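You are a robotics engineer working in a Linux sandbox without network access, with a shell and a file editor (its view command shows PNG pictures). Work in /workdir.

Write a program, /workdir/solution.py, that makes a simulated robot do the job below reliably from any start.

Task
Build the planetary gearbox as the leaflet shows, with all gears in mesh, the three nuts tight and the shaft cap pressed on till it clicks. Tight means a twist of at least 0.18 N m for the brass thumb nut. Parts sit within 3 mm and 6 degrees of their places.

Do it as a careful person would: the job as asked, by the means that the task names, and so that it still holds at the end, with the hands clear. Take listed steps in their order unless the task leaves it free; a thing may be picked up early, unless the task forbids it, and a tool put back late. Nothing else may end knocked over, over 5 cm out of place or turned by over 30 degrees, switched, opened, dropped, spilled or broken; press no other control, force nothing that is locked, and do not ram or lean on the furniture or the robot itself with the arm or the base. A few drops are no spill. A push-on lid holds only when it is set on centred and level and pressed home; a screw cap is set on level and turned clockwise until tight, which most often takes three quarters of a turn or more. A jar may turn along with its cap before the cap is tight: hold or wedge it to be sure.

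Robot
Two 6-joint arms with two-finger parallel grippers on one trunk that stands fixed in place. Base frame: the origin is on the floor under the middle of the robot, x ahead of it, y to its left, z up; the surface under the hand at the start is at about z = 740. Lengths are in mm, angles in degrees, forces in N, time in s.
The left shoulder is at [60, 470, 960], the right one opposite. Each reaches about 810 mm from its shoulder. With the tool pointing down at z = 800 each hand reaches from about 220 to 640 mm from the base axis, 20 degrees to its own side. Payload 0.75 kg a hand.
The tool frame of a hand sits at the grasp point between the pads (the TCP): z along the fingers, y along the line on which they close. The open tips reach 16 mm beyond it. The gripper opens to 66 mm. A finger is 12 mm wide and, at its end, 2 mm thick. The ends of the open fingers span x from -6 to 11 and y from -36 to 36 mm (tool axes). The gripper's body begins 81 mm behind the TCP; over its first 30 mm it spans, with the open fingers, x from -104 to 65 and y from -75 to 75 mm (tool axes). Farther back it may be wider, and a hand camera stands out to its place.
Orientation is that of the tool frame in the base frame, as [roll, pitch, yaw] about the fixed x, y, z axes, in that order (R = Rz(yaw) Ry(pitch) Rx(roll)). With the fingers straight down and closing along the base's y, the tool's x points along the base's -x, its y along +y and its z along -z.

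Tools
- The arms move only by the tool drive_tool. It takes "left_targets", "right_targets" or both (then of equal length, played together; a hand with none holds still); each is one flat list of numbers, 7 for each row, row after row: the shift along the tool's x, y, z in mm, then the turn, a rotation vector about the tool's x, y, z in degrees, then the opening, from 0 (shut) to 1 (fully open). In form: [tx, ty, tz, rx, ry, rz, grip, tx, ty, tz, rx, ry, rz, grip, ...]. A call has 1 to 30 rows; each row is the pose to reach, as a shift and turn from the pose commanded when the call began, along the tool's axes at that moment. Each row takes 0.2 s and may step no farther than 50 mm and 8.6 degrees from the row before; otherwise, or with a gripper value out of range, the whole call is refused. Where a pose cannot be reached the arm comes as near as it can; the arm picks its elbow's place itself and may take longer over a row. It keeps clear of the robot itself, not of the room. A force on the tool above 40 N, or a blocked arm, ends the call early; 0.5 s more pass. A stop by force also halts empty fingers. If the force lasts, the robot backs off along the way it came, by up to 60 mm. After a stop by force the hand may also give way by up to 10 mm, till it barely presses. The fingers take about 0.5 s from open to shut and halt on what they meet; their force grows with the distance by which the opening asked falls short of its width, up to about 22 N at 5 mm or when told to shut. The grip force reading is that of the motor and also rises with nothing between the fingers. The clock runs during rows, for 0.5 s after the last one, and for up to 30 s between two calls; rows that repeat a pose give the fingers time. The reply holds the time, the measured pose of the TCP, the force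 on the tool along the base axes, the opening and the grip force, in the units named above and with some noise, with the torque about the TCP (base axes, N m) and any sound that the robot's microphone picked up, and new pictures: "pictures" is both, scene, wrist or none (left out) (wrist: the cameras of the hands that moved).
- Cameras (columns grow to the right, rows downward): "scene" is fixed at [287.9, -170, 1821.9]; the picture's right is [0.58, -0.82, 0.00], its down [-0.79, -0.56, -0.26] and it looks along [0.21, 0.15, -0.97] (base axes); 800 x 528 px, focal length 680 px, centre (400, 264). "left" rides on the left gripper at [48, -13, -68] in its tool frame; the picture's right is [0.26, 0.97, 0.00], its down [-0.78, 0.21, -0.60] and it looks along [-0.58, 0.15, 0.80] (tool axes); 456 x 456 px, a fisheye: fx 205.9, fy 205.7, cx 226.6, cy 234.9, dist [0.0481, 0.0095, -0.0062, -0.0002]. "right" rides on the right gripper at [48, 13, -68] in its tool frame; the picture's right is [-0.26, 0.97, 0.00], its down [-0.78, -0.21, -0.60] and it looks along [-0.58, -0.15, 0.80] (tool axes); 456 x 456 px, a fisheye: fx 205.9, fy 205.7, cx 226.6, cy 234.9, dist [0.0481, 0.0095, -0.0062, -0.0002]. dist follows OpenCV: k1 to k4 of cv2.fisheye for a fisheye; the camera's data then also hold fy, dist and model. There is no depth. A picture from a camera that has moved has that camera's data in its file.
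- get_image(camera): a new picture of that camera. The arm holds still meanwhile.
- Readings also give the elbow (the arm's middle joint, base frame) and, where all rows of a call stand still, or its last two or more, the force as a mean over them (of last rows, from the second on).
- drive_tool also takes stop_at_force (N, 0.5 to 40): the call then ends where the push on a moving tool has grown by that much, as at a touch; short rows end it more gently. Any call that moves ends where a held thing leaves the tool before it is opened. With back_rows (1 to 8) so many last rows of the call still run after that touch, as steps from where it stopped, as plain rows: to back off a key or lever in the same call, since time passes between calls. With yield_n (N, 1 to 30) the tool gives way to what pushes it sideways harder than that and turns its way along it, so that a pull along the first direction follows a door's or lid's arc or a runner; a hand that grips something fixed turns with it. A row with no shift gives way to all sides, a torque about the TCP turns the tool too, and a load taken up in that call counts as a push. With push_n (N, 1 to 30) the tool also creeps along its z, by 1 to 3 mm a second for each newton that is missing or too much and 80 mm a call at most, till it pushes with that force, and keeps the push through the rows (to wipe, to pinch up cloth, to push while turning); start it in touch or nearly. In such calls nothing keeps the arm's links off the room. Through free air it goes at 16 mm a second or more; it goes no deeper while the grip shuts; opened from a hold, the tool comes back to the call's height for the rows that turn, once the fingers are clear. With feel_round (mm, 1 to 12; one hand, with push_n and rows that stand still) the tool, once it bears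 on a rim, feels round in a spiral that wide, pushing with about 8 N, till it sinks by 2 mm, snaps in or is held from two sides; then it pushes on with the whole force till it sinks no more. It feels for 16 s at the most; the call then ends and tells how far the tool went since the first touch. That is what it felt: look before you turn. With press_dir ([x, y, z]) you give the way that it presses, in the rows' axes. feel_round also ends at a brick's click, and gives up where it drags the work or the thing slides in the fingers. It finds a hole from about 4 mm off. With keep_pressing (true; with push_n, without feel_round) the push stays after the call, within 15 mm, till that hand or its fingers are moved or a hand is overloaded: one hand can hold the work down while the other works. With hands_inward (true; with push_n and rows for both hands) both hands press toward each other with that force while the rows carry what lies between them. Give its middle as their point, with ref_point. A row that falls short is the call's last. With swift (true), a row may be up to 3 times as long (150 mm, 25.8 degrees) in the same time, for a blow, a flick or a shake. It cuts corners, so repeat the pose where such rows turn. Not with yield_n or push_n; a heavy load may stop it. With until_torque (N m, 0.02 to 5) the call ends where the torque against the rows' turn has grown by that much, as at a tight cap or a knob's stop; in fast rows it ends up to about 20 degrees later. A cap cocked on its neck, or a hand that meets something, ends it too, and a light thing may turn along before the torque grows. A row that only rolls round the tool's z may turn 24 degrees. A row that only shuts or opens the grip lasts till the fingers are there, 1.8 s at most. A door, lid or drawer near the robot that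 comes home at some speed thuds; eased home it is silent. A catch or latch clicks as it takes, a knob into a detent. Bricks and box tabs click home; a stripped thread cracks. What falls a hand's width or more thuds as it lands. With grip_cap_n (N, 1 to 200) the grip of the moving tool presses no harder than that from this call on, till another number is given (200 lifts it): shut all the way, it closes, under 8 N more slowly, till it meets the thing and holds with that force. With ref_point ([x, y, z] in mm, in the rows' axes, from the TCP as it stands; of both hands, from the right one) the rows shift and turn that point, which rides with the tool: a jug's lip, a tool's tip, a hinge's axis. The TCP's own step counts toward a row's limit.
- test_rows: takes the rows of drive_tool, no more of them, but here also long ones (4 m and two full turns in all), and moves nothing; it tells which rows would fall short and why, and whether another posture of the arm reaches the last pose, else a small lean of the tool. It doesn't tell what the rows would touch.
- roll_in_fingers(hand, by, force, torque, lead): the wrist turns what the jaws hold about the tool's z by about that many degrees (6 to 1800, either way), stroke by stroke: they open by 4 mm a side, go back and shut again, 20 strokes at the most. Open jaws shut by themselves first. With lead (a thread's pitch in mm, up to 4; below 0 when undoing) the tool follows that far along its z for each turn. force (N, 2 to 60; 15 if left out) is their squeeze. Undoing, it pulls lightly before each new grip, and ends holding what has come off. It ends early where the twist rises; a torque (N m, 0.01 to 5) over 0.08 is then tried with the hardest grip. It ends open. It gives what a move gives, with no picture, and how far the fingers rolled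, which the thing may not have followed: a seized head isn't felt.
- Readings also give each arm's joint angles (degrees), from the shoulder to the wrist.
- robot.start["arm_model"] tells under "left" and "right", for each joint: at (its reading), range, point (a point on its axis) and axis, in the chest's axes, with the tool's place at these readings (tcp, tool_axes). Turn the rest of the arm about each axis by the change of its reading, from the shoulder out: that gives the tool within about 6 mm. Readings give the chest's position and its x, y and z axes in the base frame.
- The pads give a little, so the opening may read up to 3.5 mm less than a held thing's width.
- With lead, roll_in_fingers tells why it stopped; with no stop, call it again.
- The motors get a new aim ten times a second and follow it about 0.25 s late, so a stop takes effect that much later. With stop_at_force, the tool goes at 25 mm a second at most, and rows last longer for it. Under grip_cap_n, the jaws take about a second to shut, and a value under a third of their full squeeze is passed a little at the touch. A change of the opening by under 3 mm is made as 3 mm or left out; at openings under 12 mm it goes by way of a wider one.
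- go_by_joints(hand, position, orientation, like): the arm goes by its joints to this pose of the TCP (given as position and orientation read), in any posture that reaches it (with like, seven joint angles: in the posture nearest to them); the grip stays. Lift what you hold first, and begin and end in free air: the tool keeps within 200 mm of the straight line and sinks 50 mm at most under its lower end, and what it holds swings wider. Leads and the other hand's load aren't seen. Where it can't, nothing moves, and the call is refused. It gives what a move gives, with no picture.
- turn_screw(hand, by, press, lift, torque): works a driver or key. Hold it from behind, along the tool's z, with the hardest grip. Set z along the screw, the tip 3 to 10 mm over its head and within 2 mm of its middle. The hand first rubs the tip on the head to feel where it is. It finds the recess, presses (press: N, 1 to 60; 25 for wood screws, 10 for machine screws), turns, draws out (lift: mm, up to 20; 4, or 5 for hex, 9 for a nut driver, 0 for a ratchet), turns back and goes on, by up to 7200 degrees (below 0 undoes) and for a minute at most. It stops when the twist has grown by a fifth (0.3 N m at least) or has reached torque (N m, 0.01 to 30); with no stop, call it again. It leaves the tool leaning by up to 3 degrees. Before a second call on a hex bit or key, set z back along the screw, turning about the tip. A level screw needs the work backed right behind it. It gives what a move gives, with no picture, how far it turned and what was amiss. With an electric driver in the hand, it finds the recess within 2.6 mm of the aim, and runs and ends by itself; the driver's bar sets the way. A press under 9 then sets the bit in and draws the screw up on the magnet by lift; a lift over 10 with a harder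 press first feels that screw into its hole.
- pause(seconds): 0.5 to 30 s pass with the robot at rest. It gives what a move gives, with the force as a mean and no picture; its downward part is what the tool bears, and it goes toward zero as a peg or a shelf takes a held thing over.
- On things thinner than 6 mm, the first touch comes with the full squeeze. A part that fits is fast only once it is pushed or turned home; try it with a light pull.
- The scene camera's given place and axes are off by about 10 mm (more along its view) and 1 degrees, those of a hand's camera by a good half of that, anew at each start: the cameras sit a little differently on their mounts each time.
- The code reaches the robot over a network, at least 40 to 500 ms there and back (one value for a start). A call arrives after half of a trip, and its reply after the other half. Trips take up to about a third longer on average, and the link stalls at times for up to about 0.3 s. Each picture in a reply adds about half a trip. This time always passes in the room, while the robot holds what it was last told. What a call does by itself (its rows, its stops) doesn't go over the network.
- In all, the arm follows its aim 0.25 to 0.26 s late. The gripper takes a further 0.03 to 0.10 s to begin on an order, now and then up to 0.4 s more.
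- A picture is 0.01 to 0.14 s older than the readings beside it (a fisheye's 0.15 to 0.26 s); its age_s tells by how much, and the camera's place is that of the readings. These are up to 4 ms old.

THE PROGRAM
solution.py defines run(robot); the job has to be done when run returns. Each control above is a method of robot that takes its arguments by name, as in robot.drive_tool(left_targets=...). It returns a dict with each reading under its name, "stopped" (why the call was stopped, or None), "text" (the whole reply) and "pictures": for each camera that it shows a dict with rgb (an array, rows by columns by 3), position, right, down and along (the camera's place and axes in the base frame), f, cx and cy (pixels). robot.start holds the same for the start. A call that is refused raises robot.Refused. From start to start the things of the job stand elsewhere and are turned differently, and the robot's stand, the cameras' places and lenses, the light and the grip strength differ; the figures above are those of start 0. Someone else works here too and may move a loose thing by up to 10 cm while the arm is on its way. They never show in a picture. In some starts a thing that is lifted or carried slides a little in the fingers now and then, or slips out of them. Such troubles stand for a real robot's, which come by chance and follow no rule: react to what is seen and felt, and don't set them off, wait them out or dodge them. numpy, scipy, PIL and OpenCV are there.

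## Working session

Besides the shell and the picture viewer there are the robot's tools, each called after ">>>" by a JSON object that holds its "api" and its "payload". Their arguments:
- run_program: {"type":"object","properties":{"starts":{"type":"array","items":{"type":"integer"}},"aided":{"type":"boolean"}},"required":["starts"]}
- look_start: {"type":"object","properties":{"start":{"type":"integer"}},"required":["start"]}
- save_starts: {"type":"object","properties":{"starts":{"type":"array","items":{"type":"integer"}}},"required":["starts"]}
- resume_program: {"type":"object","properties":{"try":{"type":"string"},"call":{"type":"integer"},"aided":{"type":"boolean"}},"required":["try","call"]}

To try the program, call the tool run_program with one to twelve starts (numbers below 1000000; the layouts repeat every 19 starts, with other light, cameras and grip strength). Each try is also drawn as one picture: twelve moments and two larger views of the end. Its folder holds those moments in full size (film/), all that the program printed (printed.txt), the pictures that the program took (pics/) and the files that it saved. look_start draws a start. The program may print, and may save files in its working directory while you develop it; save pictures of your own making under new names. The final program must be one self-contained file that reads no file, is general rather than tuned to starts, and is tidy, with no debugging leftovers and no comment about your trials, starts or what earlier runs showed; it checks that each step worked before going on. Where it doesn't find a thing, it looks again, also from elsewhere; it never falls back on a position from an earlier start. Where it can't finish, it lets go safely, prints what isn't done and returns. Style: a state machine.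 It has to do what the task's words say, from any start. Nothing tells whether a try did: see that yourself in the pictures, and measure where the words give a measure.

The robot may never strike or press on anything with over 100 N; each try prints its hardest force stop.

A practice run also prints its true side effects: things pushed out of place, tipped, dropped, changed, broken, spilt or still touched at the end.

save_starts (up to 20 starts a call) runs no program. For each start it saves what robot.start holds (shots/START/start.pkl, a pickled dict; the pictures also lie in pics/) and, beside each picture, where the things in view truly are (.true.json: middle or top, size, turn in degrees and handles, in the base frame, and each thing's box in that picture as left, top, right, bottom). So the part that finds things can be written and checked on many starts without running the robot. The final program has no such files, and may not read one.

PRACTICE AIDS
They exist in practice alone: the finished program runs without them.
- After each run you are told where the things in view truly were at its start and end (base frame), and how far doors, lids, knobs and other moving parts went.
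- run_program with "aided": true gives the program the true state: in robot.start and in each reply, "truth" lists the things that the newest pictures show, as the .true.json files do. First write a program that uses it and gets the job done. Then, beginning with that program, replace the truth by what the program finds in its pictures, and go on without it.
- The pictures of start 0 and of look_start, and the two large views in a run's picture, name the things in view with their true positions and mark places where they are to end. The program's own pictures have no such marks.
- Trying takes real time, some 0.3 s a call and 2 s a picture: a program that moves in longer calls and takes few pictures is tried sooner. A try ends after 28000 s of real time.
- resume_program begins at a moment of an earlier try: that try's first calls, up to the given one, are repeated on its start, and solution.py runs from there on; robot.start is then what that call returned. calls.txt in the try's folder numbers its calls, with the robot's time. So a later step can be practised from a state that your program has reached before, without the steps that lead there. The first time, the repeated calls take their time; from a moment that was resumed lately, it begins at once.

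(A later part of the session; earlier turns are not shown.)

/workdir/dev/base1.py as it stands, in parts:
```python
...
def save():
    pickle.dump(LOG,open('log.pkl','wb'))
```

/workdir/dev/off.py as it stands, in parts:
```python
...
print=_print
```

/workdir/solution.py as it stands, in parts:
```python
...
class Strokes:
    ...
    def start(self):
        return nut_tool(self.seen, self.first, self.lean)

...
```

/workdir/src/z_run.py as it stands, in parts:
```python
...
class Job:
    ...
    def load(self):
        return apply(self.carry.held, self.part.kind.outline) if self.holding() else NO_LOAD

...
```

```bash
cd /workdir && cat src/b_vision.py; cat dev/harness.py; cat dev/off.py; cat nt.sh; cat dev/show.py; cat dev/x55.py; ls runs | tail -30
```

```text
# --------------------------------------------------------------------------------------
# Pictures of a hand camera, and fitting the edges of a known shape to them
# --------------------------------------------------------------------------------------
FIELD_OF_VIEW = 62.0
FINGER_BODY = np.array([(-2, 0, 16), (8, 0, 16), (-2, 2, 16), (8, 2, 16), (18, 25, -36), (24, 31, -46),
                        (27, 31, -54), (29, 6, -50), (18, 5, -36), (-27, 6.7, -50), (-27, 28, -50),
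                        (-34, 8, -72), (-34, 30, -72), (28, 8, -66), (28, 30, -66)], float)
FINGER_FACES = ConvexHull(FINGER_BODY).equations
BAR = (10.0, -71.3)
HUES = {"light": (0.33, 0.34, 0.33), "teal": (-1.0, 0.5, 0.5), "yellow": (0.5, 0.5, -1.3), "red": (1.0, -1.0, 0.0),
        "blue": (-0.7, -0.3, 1.0), "green": (-0.7, 1.0, -0.3), "white": (0.0, 0.0, 1.0), "steel": (-0.9, 0.0, 1.4)}


class Lens:
    """A fisheye lens."""

    def __init__(self, picture):
        self.focal = np.array([picture["f"], picture["fy"]])
        self.centre = np.array([picture["cx"], picture["cy"]])
        self.dist = picture["dist"]
        rows, columns = np.indices(picture["rgb"].shape[:2])
        self.field = self.rays(np.dstack([columns, rows])).astype(np.float32)
        self.inside = self.field[..., 2] > np.cos(np.radians(FIELD_OF_VIEW))
        self.inside[:3] = self.inside[-3:] = self.inside[:, :3] = self.inside[:, -3:] = False

    def stretch(self, angle):
        square, k = angle * angle, self.dist
        return 1 + square * (k[0] + square * (k[1] + square * (k[2] + square * k[3])))

    def project(self, points):
        aside = np.hypot(points[..., 0], points[..., 1]) + 1e-9
        angle = np.minimum(np.arctan2(aside, points[..., 2]), 1.7)
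        return (angle * self.stretch(angle) / aside)[..., None] * points[..., :2] * self.focal + self.centre

    def rays(self, pixels):
        flat = (pixels - self.centre) / self.focal
        angle = bent = np.linalg.norm(flat, axis=-1, keepdims=True) + 1e-9
        for _ in range(6):
            angle = bent / self.stretch(angle)
        return np.concatenate([np.sin(angle) * flat / bent, np.cos(angle)], -1)


def sample(image, pixels, smooth=True):
    """The image's values at these pixels, which may have any shape."""
    flat = pixels.reshape(-1, 2).astype(np.float32)
    padded = np.resize(flat, (len(flat) // 1024 + 1, 1024, 2)) if len(flat) else np.zeros((1, 1, 2), np.float32)
    values = cv2.remap(image, padded, None, cv2.INTER_LINEAR if smooth else cv2.INTER_NEAREST)
    return values.reshape(-1, *image.shape[2:])[:len(flat)].reshape(pixels.shape[:-1] + image.shape[2:])


class Shot:
    """A picture with the joints and the opening at that moment, and where its camera was."""

    def __init__(self, rgb, lens, joints, gap):
        self.rgb, self.lens, self.joints, self.gap = rgb.astype(np.float32), lens, joints, gap
        self.camera = self.mount = self.free = None
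        self.planes = {}

    def locate(self, camera, mount):
        """Set the camera's pose in the room and on the tool, and mask the fingers."""
        self.camera, self.mount = camera, mount
        rays = self.lens.field @ np.float32(mount[:3, :3].T)
        hidden = np.uint8(~self.lens.inside | (rays[..., 2] * (mount[0, 3] - BAR[0]) < -rays[..., 0] * (BAR[1] - mount[2, 3])))
        for side in (-1, 1):
            body = apply(inverse(mount), (FINGER_BODY + (0, self.gap / 2, 0)) * (1, side, 1))
            along = np.linspace(0, 1, 12)[:, None, None, None]
            pixels = self.lens.project((body[:, None] * along + body[None] * (1 - along)).reshape(-1, 3))
            cv2.fillConvexPoly(hidden, cv2.convexHull(np.int32(np.round(pixels))), 1)
        self.free = ndimage.distance_transform_edt(hidden == 0).astype(np.float32)

    @property
    def tool(self):
        return self.camera @ inverse(self.mount)

    @property
    def eye(self):
        return self.camera[:3, 3]

    def plane(self, hue):
        if hue not in self.planes:
            self.planes[hue] = self.rgb @ np.float32(HUES[hue])
        return self.planes[hue]

    def tint(self):
        """Log red and blue against green, and a share of log green, less those of the worktop."""
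        red, green, blue = np.moveaxis(np.log(self.rgb + 8), -1, 0)
        tint = np.dstack([red - green, blue - green, 0.3 * green])
        worktop = (self.free > 3) & (tint[..., 1] < -0.12) & (abs(tint[..., 0] - 0.15) < 0.17)
        return tint - np.median(tint[worktop] if worktop.any() else tint[self.lens.inside], axis=0)

    def pixels(self, points):
        return self.lens.project((points - self.eye) @ self.camera[:3, :3])

    def sees(self, points, margin=2.0):
        return sample(self.free, self.pixels(np.asarray(points, float))) > margin

    def sees_between_fingers(self, points):
        """Which points of a held part no finger stands in front of."""
        ends = np.vstack([self.mount[:3, 3], apply(inverse(self.tool), points)])
        seen = sample(np.uint8(self.lens.inside), self.pixels(points), False) > 0
        for side in (-1, 1):
            outside = (ends * (1, side, 1) - (0, self.gap / 2 + 0.3, 0)) @ FINGER_FACES[:, :3].T + FINGER_FACES[:, 3]
            fall = outside[1:] - outside[0]
            crossing = outside[1:] / np.where(abs(fall) < 1e-9, 1e-9, fall)
            seen &= np.where(fall > 0, crossing, 0).max(1).clip(0) >= np.where(fall < 0, crossing, 1).min(1)
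        return seen

    def on_level(self, pixels, height):
        """Where the rays through these pixels meet a level plane."""
        rays = self.lens.rays(np.asarray(pixels, float)) @ self.camera[:3, :3].T
        return self.eye + rays * (height - self.eye[2]) / np.minimum(rays[..., 2:], -0.02)


def level_grid(middle, reach, step):
    """Points of a level square; rows run along y, columns along x."""
    line = np.arange(-reach, reach + step / 2, step)
    return np.dstack([*np.meshgrid(line, line), np.zeros((len(line), len(line)))]) + middle


def hidden_by(drums, eye, points):
    """Which points the upright drums (x, y, low, high, radius) hide from the eye."""
    if not len(drums):
        return np.zeros(len(points), bool)
    drums, way = np.asarray(drums, float), (eye - points)[:, None]
    rise = np.where(abs(way[..., 2]) < 1e-6, 1e-6, way[..., 2])
    ends = [(drums[:, k] + inset - points[:, 2:]) / rise for k, inset in ((2, 0.3), (3, -0.3))]
    first, last = np.maximum(np.minimum(*ends), 0), np.minimum(np.maximum(*ends), 1)
    offset = points[:, None, :2] - drums[:, :2]
    nearest = np.clip(-(offset * way[..., :2]).sum(-1) / ((way[..., :2] ** 2).sum(-1) + 1e-9), first, last)
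    apart = np.linalg.norm(offset + nearest[..., None] * way[..., :2], axis=-1)
    return ((first < last) & (apart < drums[:, 4] - 0.3)).any(1)


class Shape:
    """The edges of a thing in its own frame.

    An edge point holds: place (3), direction (3), outward (3), the drop to the lower rim that
    makes the outline on the near side, the step (1: brighter inside, -1: darker, 0: any change)
    and the hue in which it shows.
    """

    def __init__(self):
        self.points = np.zeros((0, 12))
        self.walls, self.solids, self.bulk = [], [], []

    def add(self, places, directions, outward, step, hue="light", drop=0.0):
        tail = np.tile([drop, step, list(HUES).index(hue)], (len(places), 1))
        self.points = np.vstack([self.points, np.hstack([places, np.broadcast_to(directions, places.shape),
                                                         np.broadcast_to(outward, places.shape), tail])])
        return self

    def rim(self, middle, radius, step, hue="light", drop=0.0, arc=(0, 360), spacing=1.2):
        count = int(np.clip(np.radians(arc[1] - arc[0]) * radius / spacing, 6, 160))
        angles = arc[0] + (arc[1] - arc[0]) * (np.arange(count) + 0.5) / count
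        return self.add(middle + radius * toward(angles), toward(angles + 90), toward(angles), step, hue, drop)

    def line(self, start, end, outward, step, hue="light", drop=0.0, spacing=1.5):
        start, end = np.array(start, float), np.array(end, float)
        along = np.linspace(0, 1, max(2, int(length(end - start) / spacing)))[:, None]
        return self.add(start + along * (end - start), unit(end - start), np.array(outward, float), step, hue, drop)

    def wall(self, middle, radius, drop, step, hue="light"):
        """The two straight outlines of an upright drum whose top is at the middle."""
        self.walls.append((np.array(middle, float), radius, drop, step, hue))
        return self

    def solid(self, middle, radius, drop):
        self.solids.append((middle[0], middle[1], middle[2] - drop, middle[2], radius))
        return self

    def bulge(self, middles, radius):
        """Drums with their tops at these middles, which the gripper has to keep clear of."""
        self.bulk += [(*middle, radius) for middle in np.atleast_2d(middles)]
        return self

    def join(self, other, frame):
        """Add the edges of another shape that is placed in this one's frame."""
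        points = other.points.copy()
        points[:, :9] = (points[:, :9].reshape(-1, 3) @ frame[:3, :3].T).reshape(-1, 9)
        points[:, :3] += frame[:3, 3]
        self.points = np.vstack([self.points, points])
        return self

    def seen_from(self, eye):
        """The edge points that show from this place."""
        view = Shape()
        way, drop = eye - self.points[:, :3], self.points[:, 9]
        near = (way * self.points[:, 6:9]).sum(1) > 0
        lower = self.points[(drop > 0) & (near != (way[:, 2] < -drop))]
        lower[:, 2] -= lower[:, 9]
        view.points = np.vstack([self.points[(drop == 0) | (near != (way[:, 2] > 0))], lower])
        for middle, radius, drop, step, hue in self.walls:
            apart = length((eye - middle)[:2])
            if apart > 3 * radius:
                for side in (-1, 1):
                    outward = toward(heading(eye - middle) + side * np.degrees(np.arccos(radius / apart)))
                    top = middle + radius * outward
                    view.line(top - UP, top - (drop - 1) * UP, outward, step, hue)
        return view.points[~hidden_by(self.solids, eye, view.points[:, :3])]


def edge_profiles(shot, edges, frame, reach):
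    """Pixels and normals of the edges, and the steepness of the picture across each of them.

    The frame leads from the edges' own axes to those of the camera.
    """
    places = apply(frame, edges[:, :3])
    pixels = shot.lens.project(places)
    along = unit(shot.lens.project(places + 0.1 * edges[:, 3:6] @ frame[:3, :3].T) - pixels)
    normals = along[:, ::-1] * (1, -1)
    outward = shot.lens.project(places + 0.1 * edges[:, 6:9] @ frame[:3, :3].T) - pixels
    normals = normals * np.where((outward * normals).sum(1) < 0, -1, 1)[:, None]
    across = np.arange(-reach - 3, reach + 3.1, 0.5)
    spots = (pixels[:, None, None] + across[:, None, None] * normals[:, None, None]
             + np.array([-0.7, 0.7])[:, None] * along[:, None, None])

    def slope(hue, chosen):
        return -2 * ndimage.gaussian_filter1d(sample(shot.plane(hue), spots[chosen]).mean(-1), 1.6, axis=1, order=1)[:, 5:-5]
    slopes = np.zeros((len(edges), len(across) - 10), np.float32)
    for step, index in np.unique(edges[:, 10:], axis=0):
        chosen, hue = (edges[:, 10:] == (step, index)).all(1), list(HUES)[int(index)]
        slopes[chosen] = step * slope(hue, chosen) if step else np.hypot(slope(hue, chosen), slope("light", chosen) / 2)
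    return pixels, normals, slopes


def match_edges(shot, edges, frame, reach):
    """For each edge point: the pixel where it truly shows, the normal there, and a weight."""
    pixels, normals, slope = edge_profiles(shot, edges, frame, reach)
    across = (np.arange(slope.shape[1]) - (slope.shape[1] - 1) / 2) / 2
    before, here, after = slope[:, :-2], slope[:, 1:-1], slope[:, 2:]
    merit = np.where((here >= before) & (here > after), here, 0) * np.exp(-(across[1:-1] / reach) ** 2)
    best = np.arange(len(edges)), merit.argmax(1)
    bend = np.minimum(before[best] - 2 * here[best] + after[best], -1e-6)
    shift = across[1:-1][best[1]] + np.clip((before[best] - after[best]) / (4 * bend), -0.3, 0.3)
    weights = np.where(merit[best] > 0, np.clip((here[best] - 1.0) / 8.0, 0, 1), 0)
    return pixels + shift[:, None] * normals, normals, weights


def edge_equations(shot, edges, frame, reach):
    """Rows that tie a twist of the edges' frame (in its own axes) to how far each edge is off."""
    found, normals, weights = match_edges(shot, edges, frame, reach)
    places = apply(frame, edges[:, :3])
    pixels = shot.lens.project(places)
    slopes = np.stack([((shot.lens.project(places + 0.05 * frame[:3, k]) - pixels) * normals).sum(1) / 0.05
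                       for k in range(3)], 1)
    return np.hstack([np.radians(np.cross(edges[:, :3], slopes)), slopes]), ((found - pixels) * normals).sum(1), weights


class Fit:
    """A fitted pose, what the edges tell of its twist, and the share of the edges that matched."""

    def __init__(self, frame, information, share, count):
        self.frame, self.information, self.share, self.count = frame, information, share, count


def own_twist(first, second):
    """The twist from one frame to another in the axes of the first."""
    return twist_between(np.eye(4), inverse(first) @ second)


def fit_edges(views, frame, spread, reaches, expected=None):
    """Move the frame till its edges lie on those of the pictures.

    views(frame) lists (shot, camera pose, edges); spread says how far each part of the
    twist may be from the expected frame; reaches says how many pixels to search, round by round.
    """
    expected = frame if expected is None else expected
    prior = np.diag(1.0 / np.square(spread))
    fit = Fit(frame, np.zeros((6, 6)), 0.0, 0)
    for reach in reaches:
        parts = [edge_equations(shot, edges, inverse(camera) @ fit.frame, reach)
                 for shot, camera, edges in views(fit.frame) if len(edges)]
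        if not parts:
            return Fit(fit.frame, np.zeros((6, 6)), 0.0, 0)
        rows, misses, weights = (np.concatenate(column) for column in zip(*parts))
        twist, pull = np.zeros(6), prior @ own_twist(fit.frame, expected)
        for width in (reach, reach / 2, max(reach / 4, 0.5), max(reach / 5, 0.4)):
            trusted = weights / (1 + ((misses - rows @ twist) / width) ** 2) ** 2
            information = (rows * trusted[:, None]).T @ rows
            twist = np.linalg.solve(information + prior, rows.T @ (trusted * misses) + pull)
        matched = (weights > 0.1) & (abs(misses - rows @ twist) < 0.8)
        fit = Fit(fit.frame @ nudged(np.eye(4), twist), information, float(matched.mean()), int(matched.sum()))
    return fit


def edges_in_view(shot, shape, frame, others=()):
    """The edges of a placed shape that neither the fingers nor the other drums hide."""
    edges = shape.seen_from(apply(inverse(frame), shot.eye))
    places = apply(frame, edges[:, :3])
    seen = shot.sees(places, 3.5)
    near = np.linalg.norm(places - shot.tool[:3, 3], axis=1) < 26
    if near.any():
        seen[near] = shot.sees_between_fingers(places[near])
    return edges[seen & ~hidden_by(others, shot.eye, places)]


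def fit_shape(shots, shape, frame, spread, reaches=(4, 2.5, 1.5, 1.5), others=(), expected=None):
    return fit_edges(lambda now: [(shot, shot.camera, edges_in_view(shot, shape, now, others)) for shot in shots],
                     frame, spread, reaches, expected)


def edge_strength(shot, shape, frame, others=()):
    """How well the picture bears out the shape's edges at this very pose."""
    edges = edges_in_view(shot, shape, frame, others)
    if len(edges) < 8:
        return 0.0
    return float(np.clip(edge_profiles(shot, edges, inverse(shot.camera) @ frame, 1)[2].max(1), -8, 12).mean())


def finger_edges(gap, eye):
    """The edges of both fingers in the tool frame that stand out against the room."""
    shape = Shape()
    for side in (-1, 1):
        def at(x, y, z):
            return x, side * (y + gap / 2), z
        if side * eye[1] < gap / 2 - 6:
            shape.line(at(-3.0, 0.15, 13.4), at(-25.1, 6.33, -46.7), (-1, 0, 0), -1, spacing=2.7)
        shape.line(at(0.2, -0.12, 16), at(5.8, -0.12, 16), (0, 0, 1), -1, spacing=0.9)
        shape.line(at(8.18, 3.16, 13.4), at(16.8, 22.67, -30.8), (0.5, side, 0), -1, spacing=2.0)
    return shape.points


def fit_mount(shots, given):
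    """Where the camera truly sits on the tool, from the fingers in pictures with several openings."""
    steps = np.arange(-24, 25, 2.0)
    shifts = np.stack(np.meshgrid(steps, steps, steps), -1).reshape(-1, 3)
    score = np.zeros(len(shifts))
    for shot in shots:
        edges = finger_edges(shot.gap, given[:3, 3])[::3]
        normals = edge_profiles(shot, edges, inverse(given), 1)[1]
        pixels = shot.lens.project((edges[:, :3] - given[:3, 3] - shifts[:, None]) @ given[:3, :3])
        soft = np.log(cv2.GaussianBlur(shot.plane("light"), (0, 0), 2) + 10)
        score += (sample(soft, pixels + 4 * normals) - sample(soft, pixels - 4 * normals)).mean(1)
    mount = shifted(given, shifts[score.argmax()])

    def views(tool):
        result = []
        for shot in shots:
            edges = finger_edges(shot.gap, (inverse(tool) @ mount)[:3, 3])
            pixels = shot.lens.project(apply(inverse(mount) @ tool, edges[:, :3]))
            result.append((shot, mount, edges[sample(np.uint8(shot.lens.inside), pixels, False) > 0]))
        return result
    fit = fit_edges(views, np.eye(4), (0.7, 0.7, 0.7, 10, 10, 10), (6, 4, 3, 2, 2))
    fit.frame = inverse(fit.frame) @ mount
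    return fit


# ---------------- development harness ----------------
import gzip, pickle, os, time, traceback
np.set_printoptions(precision=2, suppress=True, linewidth=200)
LOG = []
NOTES = []


def note(*a):
    NOTES.append('%4d ' % Spy.calls + ' '.join(str(np.round(x, 2)) if isinstance(x, (float, np.ndarray, np.floating)) else str(x) for x in a))


class Spy:
    calls = 0
    truth = None

    def __init__(self, robot):
        self.robot = robot
        self.start = robot.start
        self.Refused = robot.Refused
        Spy.truth = robot.start.get('truth')

    def __getattr__(self, name):
        if name.startswith('__'):
        def call(**k):
            r = getattr(self.robot, name)(**k)
            Spy.calls += 1
            if r.get('truth'):
                Spy.truth = r['truth']
            LOG.append(dict(kind='call', n=Spy.calls, name=name, k=k, r={a: b for a, b in r.items() if a != 'pictures'}))
            return r
        return call


_shot = Hand.shot


def settle_entry(e):
    e['marks'] = [apply(m[1], edges_in_view(e['shot'], *m)[:, :3]).astype(np.float32) if isinstance(m, tuple) else m for m in e['marks']]
    del e['shot']


def _logged(self, reply=None):
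    s = _shot(self, reply)
    s.n = Spy.calls
    LOG.append(dict(kind='shot', n=Spy.calls, side=self.side, jpg=cv2.imencode('.jpg', s.rgb.astype(np.uint8), [cv2.IMWRITE_JPEG_QUALITY, 97, cv2.IMWRITE_JPEG_SAMPLING_FACTOR, cv2.IMWRITE_JPEG_SAMPLING_FACTOR_444])[1], joints=s.joints, gap=s.gap,
                    camera=s.camera, mount=s.mount, truth=Spy.truth, marks=[], shot=s))
    s.marks = LOG[-1]['marks']
    for e in [e for e in LOG if 'shot' in e][:-24]:
        settle_entry(e)
    return s


Hand.shot = _logged


def checkpoint(name, state):
    hands = [h for h in (state.values() if isinstance(state, dict) else vars(state).values()) if isinstance(h, Hand)]
    for h in (state.get('hands', []) if isinstance(state, dict) else getattr(state, 'hands', [])):
        hands.append(h)

    class P(pickle.Pickler):
        def persistent_id(self, o):
            if isinstance(o, Spy):
                return 'robot'
            if isinstance(o, Lens):
                return 'lens'
            if isinstance(o, Seat):
                return 'seat %d' % SEATS.index(o)
            if isinstance(o, Kind):
                return 'class ' + [k for k, v in globals().items() if v is o][0]
            if isinstance(o, type) and o.__name__ in globals() and globals()[o.__name__] is o and o.__module__ == __name__:
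                return 'class ' + o.__name__
    with gzip.open(f'cp_{name}.pkl', 'wb', 1) as f:
        P(f).dump((Spy.calls, state))


def restore(path, robot):
    lens = Lens(pickle.load(open('/workdir/shots/0/start.pkl', 'rb'))['pictures']['left'])

    class U(pickle.Unpickler):
        def persistent_load(self, i):
            return robot if i == 'robot' else lens if i == 'lens' else SEATS[int(i[5:])] if i.startswith('seat') else globals()[i[6:]]
    Spy.calls, state = U((gzip.open if open(path, 'rb').read(2) == b'\x1f\x8b' else open)(path, 'rb')).load()
    return state


def truths(name):
    th = Spy.truth['things'] if isinstance(Spy.truth, dict) else Spy.truth
    return [t for t in th if name in t['name']]


STOP_AT = 99
MAX_SETBACKS = 99
_print = print


def print(*a):
    note('PRINT', *a)


class Enough(Exception):
    pass


def dev_hook(job, state):
    name = state.__name__
    if name in ('choose', 'tighten', 'press_cap', 'search', 'finish', 'survey', 'hover', 'check', 'locate'):
        checkpoint(f'{Spy.calls}_{name}', job)
        flush()
    if name == 'choose' and job.step >= STOP_AT or job.setbacks > MAX_SETBACKS:
        checkpoint(f'{Spy.calls}_end_{name}', job)
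        raise Enough()


def flush():
    open('notes.txt', 'w').write('\n'.join(NOTES) + '\n')


def main(robot):
    job = Job(robot)
    job.run(job.calibrate)


def run(robot):
    t0 = time.time()
    try:
        main(Spy(robot))
    except Enough:
        pass
    except Exception:
        NOTES.append(traceback.format_exc())
        _print(traceback.format_exc()[-600:])
    for e in LOG:
        if 'shot' in e:
            settle_entry(e)
    pickle.dump(LOG, open('log.pkl', 'wb'))
    open('notes.txt', 'w').write('\n'.join(NOTES) + '\n')
    _print([l for l in NOTES if '==' in l][-1:], sum('!!' in l for l in NOTES), 'setbacks', 'calls', Spy.calls, 'real', round(time.time() - t0), 'cpu', round(time.process_time()))
import sys,pickle,time,glob,os
sys.path.insert(0,'/workdir/dev')
for f in sorted(glob.glob('/workdir/src/[a-z]_*.py'))+['/workdir/dev/harness.py']: exec(compile(open(f).read(),f,'exec'))
exec(open('/workdir/dev/lib.py').read().split("'exec'))\n",1)[1])
exec(open('/workdir/dev/sv.py').read().split("\n",1)[1])
def rundir(run): return glob.glob('/workdir/runs/%03d_start%s'%(int(run.split(':')[0]),run.split(':')[1]))[0]
def cps(run): return sorted(glob.glob(rundir(run)+'/cp_*'),key=lambda f:int(f.split('cp_')[1].split('_')[0]))
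def cp(run,n): return restore(glob.glob(rundir(run)+'/cp_%s*'%(n if isinstance(n,str) else '%d_'%n))[0],None)
def flushnotes():
    print('\n'.join(NOTES)); NOTES.clear()
print=_print
#!/bin/bash
# nt.sh RUN START [width]
grep -v -e ' base ' -e seated -e 'in hand' -e ' near ' -e ' level ' /workdir/runs/$(printf %03d $1)_start$2/notes.txt | cut -c1-${3:-300}
# show.py run:start cols scale crop(0=full) n1 n2 n3-n4 ...
from lib import *
a=sys.argv; L=[e for e in load(a[1]) if e['kind']=='shot']; ims=[]
for t in a[5:]:
    lo,hi=(map(int,t.split('-')) if '-' in t else (int(t),int(t)))
    for e in L:
        if lo<=e['n']<=hi:
            s=as_shot(e); h=int(a[4])
            ims.append(draw(s,[] if os.environ.get('RAW') else e['marks'],float(a[3]),(apply(s.tool,[3,0,10.]),h) if h else None,text=e['n']))
mont(ims,'/workdir/v/a.png',int(a[2]),1)
MAX_SETBACKS = 5
def main(robot):
    Job.tighten = lambda self: self.advance
    Job.tighten.__name__ = 'tighten'
    job = Job(robot)
    return job.run(job.calibrate)
049_start19
050_start0
050_start1
050_start11
050_start14
050_start15
050_start16
050_start2
050_start3
050_start4
050_start5
050_start7
050_start8
051_start19
052_start19
053_start19
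054_start0
054_start11
055_start38
055_start39
055_start41
055_start43
055_start44
055_start46
055_start47
055_start49
055_start50
055_start51
055_start54
055_start55
```

```bash
cd /workdir/dev && ls ../shots | tr '\n' ' '; cat > t1.py <<'E'
from off import *
for s in sorted(map(int,os.listdir('/workdir/shots'))):
    st=pickle.load(open(f'/workdir/shots/{s}/start.pkl','rb'))
    print(s, np.round(st['left_position']), np.round(st['left_joint angles']), '|', np.round(st['right_position']), np.round(st['right_joint angles']))
E
python3 t1.py; cd ..; ./nt.sh 55 44 | head -30; head -20 runs/055_start44/calls.txt | cut -c1-250
```

```text
0 1 10 11 12 13 14 15 16 17 18 2 3 4 5 6 7 8 9 0 [ 275.   89. 1057.] [60. 17.  0. 68.  0. 96. 60.] | [ 330. -127. 1052.] [52. 16.  0. 70.  0. 95. 52.]
1 [396. 129. 958.] [45. 26.  0. 72.  0. 83. 45.] | [ 364. -206. 1029.] [41.  9.  0. 84.  0. 88. 41.]
2 [ 336.  111. 1008.] [52. 20.  0. 73.  0. 89. 52.] | [ 366. -201. 1030.] [41. 10.  0. 83.  0. 88. 41.]
3 [ 334.  117. 1030.] [52. 18.  0. 71.  0. 92. 52.] | [ 324. -143. 1053.] [51. 13.  0. 75.  0. 94. 51.]
4 [ 314.  162. 1062.] [50.  9.  0. 79.  0. 94. 50.] | [ 333. -115. 1002.] [52. 19.  0. 76.  0. 87. 52.]
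5 [ 356.  286. 1071.] [32. -1.  0. 90.  0. 93. 32.] | [ 348.  -50. 1014.] [56. 34.  0. 49.  0. 99. 55.]
6 [330. 126. 987.] [52. 17.  0. 81.  0. 83. 52.] | [ 421. -266. 1009.] [30. 12.  0. 84.  0. 85. 29.]
7 [ 364.  204. 1034.] [41.  9.  0. 83.  0. 89. 41.] | [ 343.  -77. 1030.] [54. 27.  0. 57.  0. 97. 54.]
8 [ 271.  103. 1061.] [60. 14.  0. 72.  0. 96. 60.] | [ 322. -146. 1026.] [51. 12.  0. 81.  0. 88. 51.]
9 [331. 124. 998.] [52. 17.  0. 79.  0. 85. 52.] | [ 311. -168. 1052.] [50.  7.  0. 83.  0. 91. 50.]
10 [ 334.  115. 1012.] [52. 19.  0. 73.  0. 89. 52.] | [ 327. -132. 1049.] [52. 15.  0. 72.  0. 94. 51.]
11 [ 432.  302. 1029.] [24. 11.  0. 82.  0. 88. 24.] | [ 344.  -75. 1024.] [54. 28.  0. 58.  0. 96. 54.]
12 [ 275.   92. 1066.] [60. 16.  0. 67.  0. 98. 60.] | [ 329. -128. 1018.] [52. 16.  0. 77.  0. 88. 52.]
13 [377. 181. 987.] [42. 15.  0. 84.  0. 82. 42.] | [ 324. -141. 1012.] [51. 13.  0. 82.  0. 86. 51.]
14 [366. 200. 980.] [41. 12.  0. 90.  0. 79. 41.] | [ 344.  -74. 1014.] [54. 28.  0. 59.  0. 94. 54.]
15 [ 319.  152. 1041.] [51. 11.  0. 80.  0. 91. 50.] | [ 264. -119. 1085.] [60. 10.  0. 72.  0. 99. 60.]
16 [ 359.  215. 1000.] [40.  8.  0. 91.  0. 82. 40.] | [ 280.  -70. 1075.] [ 61.  22.   0.  57.   0. 102.  61.]
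17 [ 334.  115. 1000.] [52. 19.  0. 76.  0. 87. 52.] | [ 369. -195. 1014.] [42. 12.  0. 84.  0. 86. 41.]
18 [ 274.   96. 1078.] [ 60.  16.   0.  66.   0. 100.  60.] | [ 272.  -96. 1057.] [60. 15.  0. 71.  0. 95. 60.]
   0 == calibrate 0 None t 0.0
   1 PRINT dowel: stopped in row 6 (left hand): the arm was blocked
   1 !! stopped in row 6 (left hand): the arm was blocked
   1 == recover 0 None t 1.9
   3 == calibrate 0 None t 4.7
   4 PRINT dowel: stopped in row 3 (left hand): the arm was blocked (forearm on something outside)
   4 !! stopped in row 3 (left hand): the arm was blocked (forearm on something outside)
   4 == recover 0 None t 5.8
   6 == calibrate 0 None t 8.5
   7 PRINT dowel: stopped in row 3 (left hand): the arm was blocked (forearm on something outside)
   7 !! stopped in row 3 (left hand): the arm was blocked (forearm on something outside)
   7 == recover 0 None t 9.7
   9 == calibrate 0 None t 12.5
  10 PRINT dowel: stopped in row 3 (left hand): the arm was blocked (forearm on something outside)
  10 !! stopped in row 3 (left hand): the arm was blocked (forearm on something outside)
  10 == recover 0 None t 13.6
  11 PRINT dowel: stopped in row 4 (left hand): the force on the tool passed its limit at 40 N (the readings are from after the stop)
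  11 !! stopped in row 4 (left hand): the force on the tool passed its limit at 40 N (the readings are from after the stop)
  11 == recover 0 None t 15.3
  12 PRINT dowel: stopped in row 4 (left hand): the force on the tool passed its limit at 40 N (the readings are from after the stop)
  12 !! stopped in row 4 (left hand): the force on the tool passed its limit at 40 N (the readings are from after the stop)
  12 == recover 0 None t 16.8
1 1.9 s drive_tool
2 3.3 s drive_tool
3 4.7 s drive_tool
4 5.8 s drive_tool
5 7.2 s drive_tool
6 8.5 s drive_tool
7 9.7 s drive_tool
8 11.1 s drive_tool
9 12.5 s drive_tool
10 13.6 s drive_tool
11 15.3 s drive_tool
12 16.8 s drive_tool
```

```bash
cd /workdir/dev && cat > t1.py <<'E'
from off import *
L=load('55:44')
for e in L[:4]:
    if e['kind']=='call':
        r=e['r']; print(r['left_position'],r['left_orientation'],r['left_joint angles'],r['left_elbow'], r['text'][:400]); print(np.array(e['k'].get('left_targets',[])).reshape(-1,7)[:8])
E
python3 t1.py; ls ../runs/055_start44 ../runs/055_start44/film | head -50
```

```text
[342.8, 806.4, 966.2] [-177.1, 0.8, -141.6] [-51.4, 17.2, 0.0, 85.1, 3.0, 77.6, -13.6] [151.1, 582.9, 1229.0] t: 1.9
left_position: [342.8, 806.4, 966.2]
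left_orientation: [-177.1, 0.8, -141.6]
left_force: [-1.2, 3.4, -1.0]
left_ft_torque: [-0.01, -0.11, 0.04]
left_finger_gap: 66.0
left_grasp_force: 0.1
left_joint angles: [-51.4, 17.2, 0.0, 85.1, 3.0, 77.6, -13.6]
left_elbow: [151.1, 582.9, 1229.0]
right_position: [363.6, -205.3, 981.8]
right_orientation: [-179.1, -0.9, -179.8]
right_force: [-1.1, -1.2, -
[[ -14.48  -19.52   -5.23   -0.34   -1.24   -7.01    1.  ]
 [ -27.27  -36.73   -9.64   -0.53   -2.45  -13.97    1.  ]
 [ -39.01  -54.48  -13.84   -0.47   -3.71  -20.95    1.  ]
 [ -49.67  -72.7   -17.83   -0.17   -4.98  -27.94    1.  ]
 [ -59.23  -91.33  -21.59    0.39   -6.23  -34.93    1.  ]
 [ -67.68 -110.29  -25.12    1.2    -7.43  -41.93    1.  ]
 [ -75.02 -129.5   -28.42    2.25   -8.54  -48.93    1.  ]
 [ -81.24 -148.9   -31.48    3.55   -9.53  -55.94    1.  ]]
[342.4, 807.4, 999.8] [-177.3, 0.3, -143.6] [-51.3, 16.7, 0.0, 79.3, 2.7, 84.5, -15.2] [148.9, 582.0, 1230.1] t: 3.3
left_position: [342.4, 807.4, 999.8]
left_orientation: [-177.3, 0.3, -143.6]
left_force: [-0.4, -1.4, -6.2]
left_ft_torque: [0.1, 0.16, -0.1]
left_finger_gap: 66.0
left_grasp_force: 0.0
left_joint angles: [-51.3, 16.7, 0.0, 79.3, 2.7, 84.5, -15.2]
left_elbow: [148.9, 582.0, 1230.1]
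right_position: [363.7, -205.0, 981.8]
right_orientation: [-179.1, -0.9, -179.8]
right_force: [0.2, -1.0, -0.2
[[ -2.04  -0.39 -15.93  -0.24  -1.06   0.06   1.  ]
 [ -2.25  -0.84 -24.9   -0.24  -1.06  -0.2    1.  ]
 [ -2.23  -1.33 -33.91  -0.24  -1.06  -0.2    1.  ]
 [ -1.97  -1.86 -42.94  -0.24  -1.06  -0.2    1.  ]]
[342.2, 807.3, 1000.0] [-177.3, 0.2, -143.6] [-51.3, 16.6, 0.0, 79.2, 2.7, 84.6, -15.2] [148.9, 582.0, 1230.1] t: 4.7
left_position: [342.2, 807.3, 1000.0]
left_orientation: [-177.3, 0.2, -143.6]
left_force: [2.0, 1.5, -6.2]
left_ft_torque: [-0.17, 0.61, -0.17]
left_finger_gap: 66.0
left_grasp_force: 0.1
left_joint angles: [-51.3, 16.6, 0.0, 79.2, 2.7, 84.6, -15.2]
left_elbow: [148.9, 582.0, 1230.1]
right_position: [363.4, -205.6, 1014.4]
right_orientation: [-179.1, -1.0, -179.8]
right_force: [-0.3, 0.0, -
[]
[343.2, 803.9, 997.2] [-176.0, 0.2, -133.3] [-51.5, 16.1, 0.0, 80.7, 4.0, 83.4, -5.3] [147.0, 580.1, 1232.1] t: 5.8
left_position: [343.2, 803.9, 997.2]
left_orientation: [-176.0, 0.2, -133.3]
left_force: [-1.0, 1.4, -0.5]
left_ft_torque: [0.08, -0.14, 0.04]
left_finger_gap: 66.0
left_grasp_force: 0.0
left_joint angles: [-51.5, 16.1, 0.0, 80.7, 4.0, 83.4, -5.3]
left_elbow: [147.0, 580.1, 1232.1]
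right_position: [363.1, -206.0, 1014.8]
right_orientation: [-179.0, -1.1, -179.8]
right_force: [-1.1, -1.4, -0
[[   3.06  -27.82    3.85    0.97   -0.13   -7.24    1.  ]
 [   4.86  -52.07    1.77    1.67   -1.24  -14.14    1.  ]
 [   8.17  -75.92   -0.16    2.61   -2.19  -21.07    1.  ]
 [  12.95  -99.25   -1.93    3.79   -2.96  -28.02    1.  ]
 [  19.14 -121.96   -3.55    5.17   -3.5   -34.99    1.  ]
 [  26.68 -143.96   -4.99    6.72   -3.79  -41.97    1.  ]
 [  35.5  -165.17   -6.26    8.42   -3.8   -48.97    1.  ]
 [  45.51 -185.5    -7.36   10.21   -3.5   -55.98    1.  ]]
../runs/055_start44:
calls.txt
cp_12_end_recover.pkl
film
film.png
log.pkl
notes.txt
pics
printed.txt
solution.py

../runs/055_start44/film:
00_0s.png
01_0s.png
02_6s.png
03_6s.png
04_6s.png
05_11s.png
06_11s.png
07_17s.png
08_17s.png
09_17s.png
10_17s.png
11_17s.png
```

>>> {"api": "save_starts", "payload": {"starts": [44,25,63,82,38,39,40,41,42,43,45,46,47,48,49,50,51,52,53,54]}}

```text
shots/44: start.pkl, pics/000_scene.true.json, pics/000_right.true.json, pics/000_left.true.json
shots/25: start.pkl, pics/000_scene.true.json, pics/000_right.true.json, pics/000_left.true.json
shots/63: start.pkl, pics/000_scene.true.json, pics/000_right.true.json, pics/000_left.true.json
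shots/82: start.pkl, pics/000_scene.true.json, pics/000_right.true.json, pics/000_left.true.json
shots/38: start.pkl, pics/000_scene.true.json, pics/000_right.true.json, pics/000_left.true.json
shots/39: start.pkl, pics/000_scene.true.json, pics/000_right.true.json, pics/000_left.true.json
shots/40: start.pkl, pics/000_scene.true.json, pics/000_right.true.json, pics/000_left.true.json
shots/41: start.pkl, pics/000_scene.true.json, pics/000_right.true.json, pics/000_left.true.json
shots/42: start.pkl, pics/000_scene.true.json, pics/000_right.true.json, pics/000_left.true.json
shots/43: start.pkl, pics/000_scene.true.json, pics/000_right.true.json, pics/000_left.true.json
shots/45: start.pkl, pics/000_scene.true.json, pics/000_right.true.json, pics/000_left.true.json
shots/46: start.pkl, pics/000_scene.true.json, pics/000_right.true.json, pics/000_left.true.json
shots/47: start.pkl, pics/000_scene.true.json, pics/000_right.true.json, pics/000_left.true.json
shots/48: start.pkl, pics/000_scene.true.json, pics/000_right.true.json, pics/000_left.true.json
shots/49: start.pkl, pics/000_scene.true.json, pics/000_right.true.json, pics/000_left.true.json
shots/50: start.pkl, pics/000_scene.true.json, pics/000_right.true.json, pics/000_left.true.json
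shots/51: start.pkl, pics/000_scene.true.json, pics/000_right.true.json, pics/000_left.true.json
shots/52: start.pkl, pics/000_scene.true.json, pics/000_right.true.json, pics/000_left.true.json
shots/53: start.pkl, pics/000_scene.true.json, pics/000_right.true.json, pics/000_left.true.json
shots/54: start.pkl, pics/000_scene.true.json, pics/000_right.true.json, pics/000_left.true.json
```

```bash
cd /workdir/dev && cat > t1.py <<'E'
from off import *
for s in sorted(map(int,os.listdir('/workdir/shots'))):
  if s>18:
    st=pickle.load(open(f'/workdir/shots/{s}/start.pkl','rb'))
    print(s, np.round(st['left_position']), np.round(st['left_joint angles']), '|', np.round(st['right_position']), np.round(st['right_joint angles']))
E
python3 t1.py; python3 -c "
from PIL import Image
im=Image.open('/workdir/runs/055_start44/film.png'); print(im.size)"
```

```text
25 [ 343.   82. 1011.] [54. 26.  0. 62.  0. 93. 54.] | [ 377. -179. 1007.] [43. 15.  0. 80.  0. 86. 42.]
38 [ 324.  143. 1023.] [51. 13.  0. 80.  0. 88. 51.] | [ 321. -147. 1040.] [51. 12.  0. 78.  0. 91. 51.]
39 [ 278.   81. 1051.] [61. 18.  0. 67.  0. 96. 60.] | [ 315. -161. 1043.] [50.  9.  0. 82.  0. 90. 50.]
40 [ 327.  136. 1023.] [51. 14.  0. 78.  0. 89. 51.] | [ 325. -140. 1017.] [51. 14.  0. 80.  0. 87. 51.]
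41 [ 276.   88. 1069.] [60. 17.  0. 65.  0. 99. 60.] | [ 383. -166.  981.] [43. 18.  0. 80.  0. 83. 43.]
42 [ 315.  160. 1043.] [50.  9.  0. 82.  0. 90. 50.] | [ 332. -118. 1018.] [52. 18.  0. 74.  0. 89. 52.]
43 [362. 210. 997.] [41.  9.  0. 90.  0. 82. 41.] | [ 340.  -92. 1017.] [54. 24.  0. 65.  0. 92. 53.]
44 [327. 848. 964.] [-55.  24.   0.  75.   0.  83. -55.] | [ 364. -205.  982.] [41. 11.  0. 91.  0. 79. 41.]
45 [ 413.  266. 1007.] [30. 11.  0. 87.  0. 84. 30.] | [345. -68. 958.] [55. 30.  0. 67.  0. 85. 54.]
46 [ 377.  179. 1005.] [43. 15.  0. 80. -0. 86. 42.] | [ 376. -181. 1009.] [42. 15.  0. 81.  0. 86. 42.]
47 [ 324.  140. 1031.] [51. 13.  0. 78.  0. 90. 51.] | [ 329. -128. 1027.] [52. 16.  0. 75.  0. 90. 51.]
48 [394. 137. 958.] [45. 25.  0. 74.  0. 82. 45.] | [ 317. -156. 1042.] [51. 10.  0. 81.  0. 90. 50.]
49 [ 364.  205. 1026.] [41. 10.  0. 84.  0. 88. 41.] | [ 279.  -73. 1040.] [61. 20.  0. 67.  0. 95. 61.]
50 [ 272.  100. 1060.] [60. 14.  0. 71.  0. 96. 60.] | [ 371. -191. 1004.] [42. 13.  0. 84.  0. 84. 42.]
51 [ 324.  144. 1058.] [51. 13.  0. 74.  0. 95. 51.] | [ 271. -101. 1075.] [60. 14.  0. 68.  0. 99. 60.]
52 [ 312.  167. 1051.] [50.  8.  0. 82.  0. 92. 50.] | [ 336. -106. 1008.] [53. 21.  0. 72.  0. 89. 52.]
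53 [ 334.  116. 1019.] [52. 19.  0. 73.  0. 90. 52.] | [ 312. -167. 1055.] [50.  8.  0. 82.  0. 92. 50.]
54 [ 348.  231. 1022.] [40.  4.  0. 92.  0. 85. 39.] | [ 283.  -56. 1061.] [ 62.  25.   0.  55.   0. 101.  61.]
63 [ 281.   70. 1073.] [ 61.  22.   0.  58.   0. 102.  61.] | [ 313. -164. 1069.] [50.  8.  0. 78.  0. 95. 50.]
82 [ 276.   88. 1074.] [ 60.  17.   0.  64.   0. 100.  60.] | [ 407. -220. 1004.] [36. 15.  0. 81.  0. 85. 35.]
(1280, 1000)
```

View /workdir/runs/055_start44/film.png

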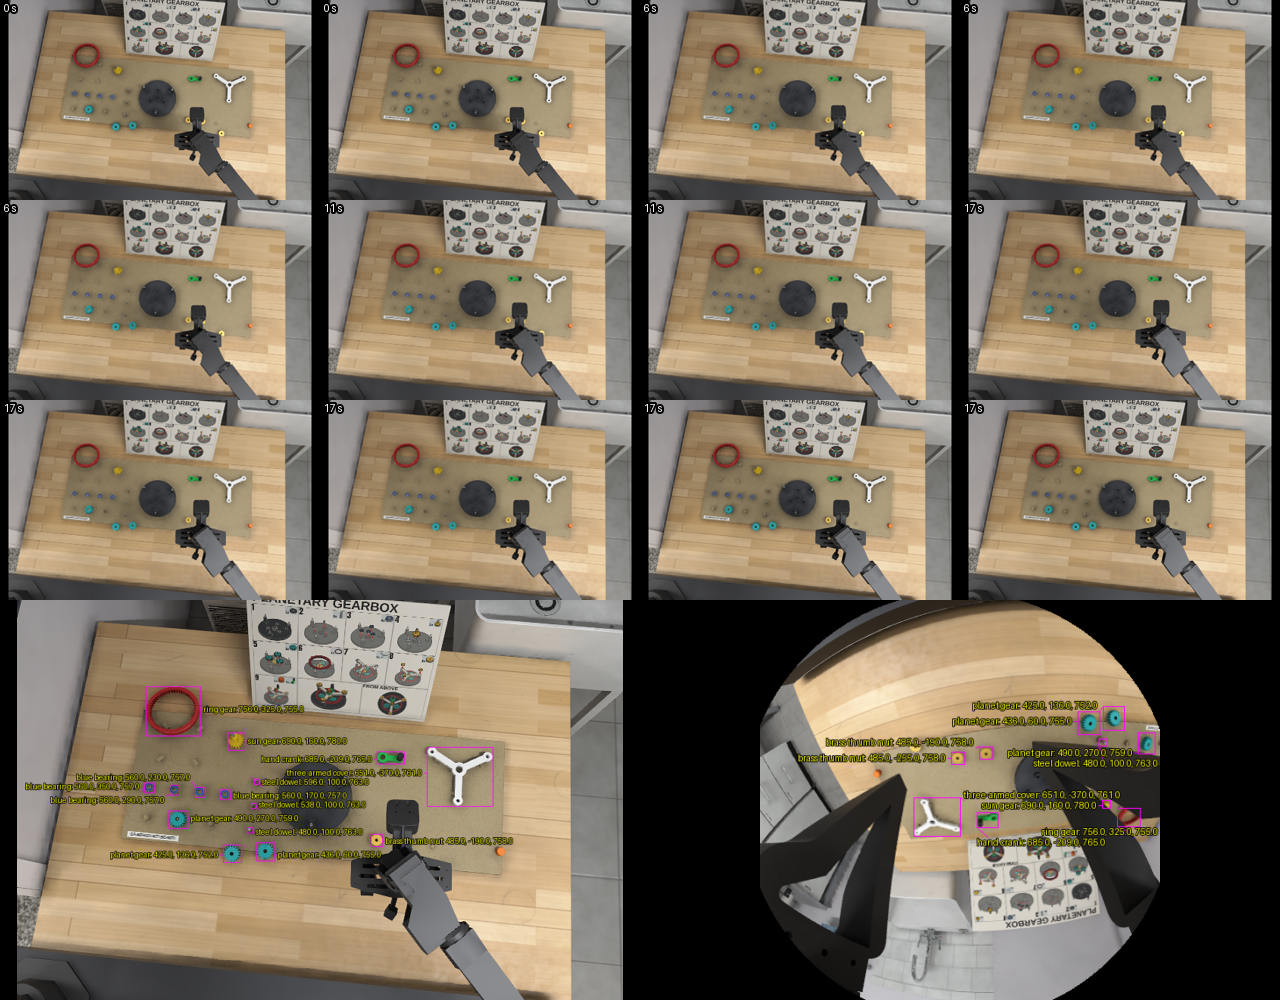

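```bash
cd /workdir && python3 -c "
from PIL import Image
a=Image.open('shots/44/pics/000_left.png');b=Image.open('shots/44/pics/000_scene.png')
im=Image.new('RGB',(1500,700));im.paste(a.resize((700,700)),(0,0));im.paste(b,(700,0));im.save('v/a.png')"; cat shots/44/pics/000_left.json | head -30 | tr -d '\n '
```

```text
{"position":[280.9,837.9,1032.5],"right":[-0.2579,0.9658,-0.0274],"down":[0.7889,0.2268,0.571],"along":[0.5578,0.1257,-0.8204],"f":205.9,"cx":226.6,"cy":234.9,"fy":205.7,"dist":[0.0481,0.0095,-0.0062,-0.0002],"model":"fisheye","age_s":0.211}
```

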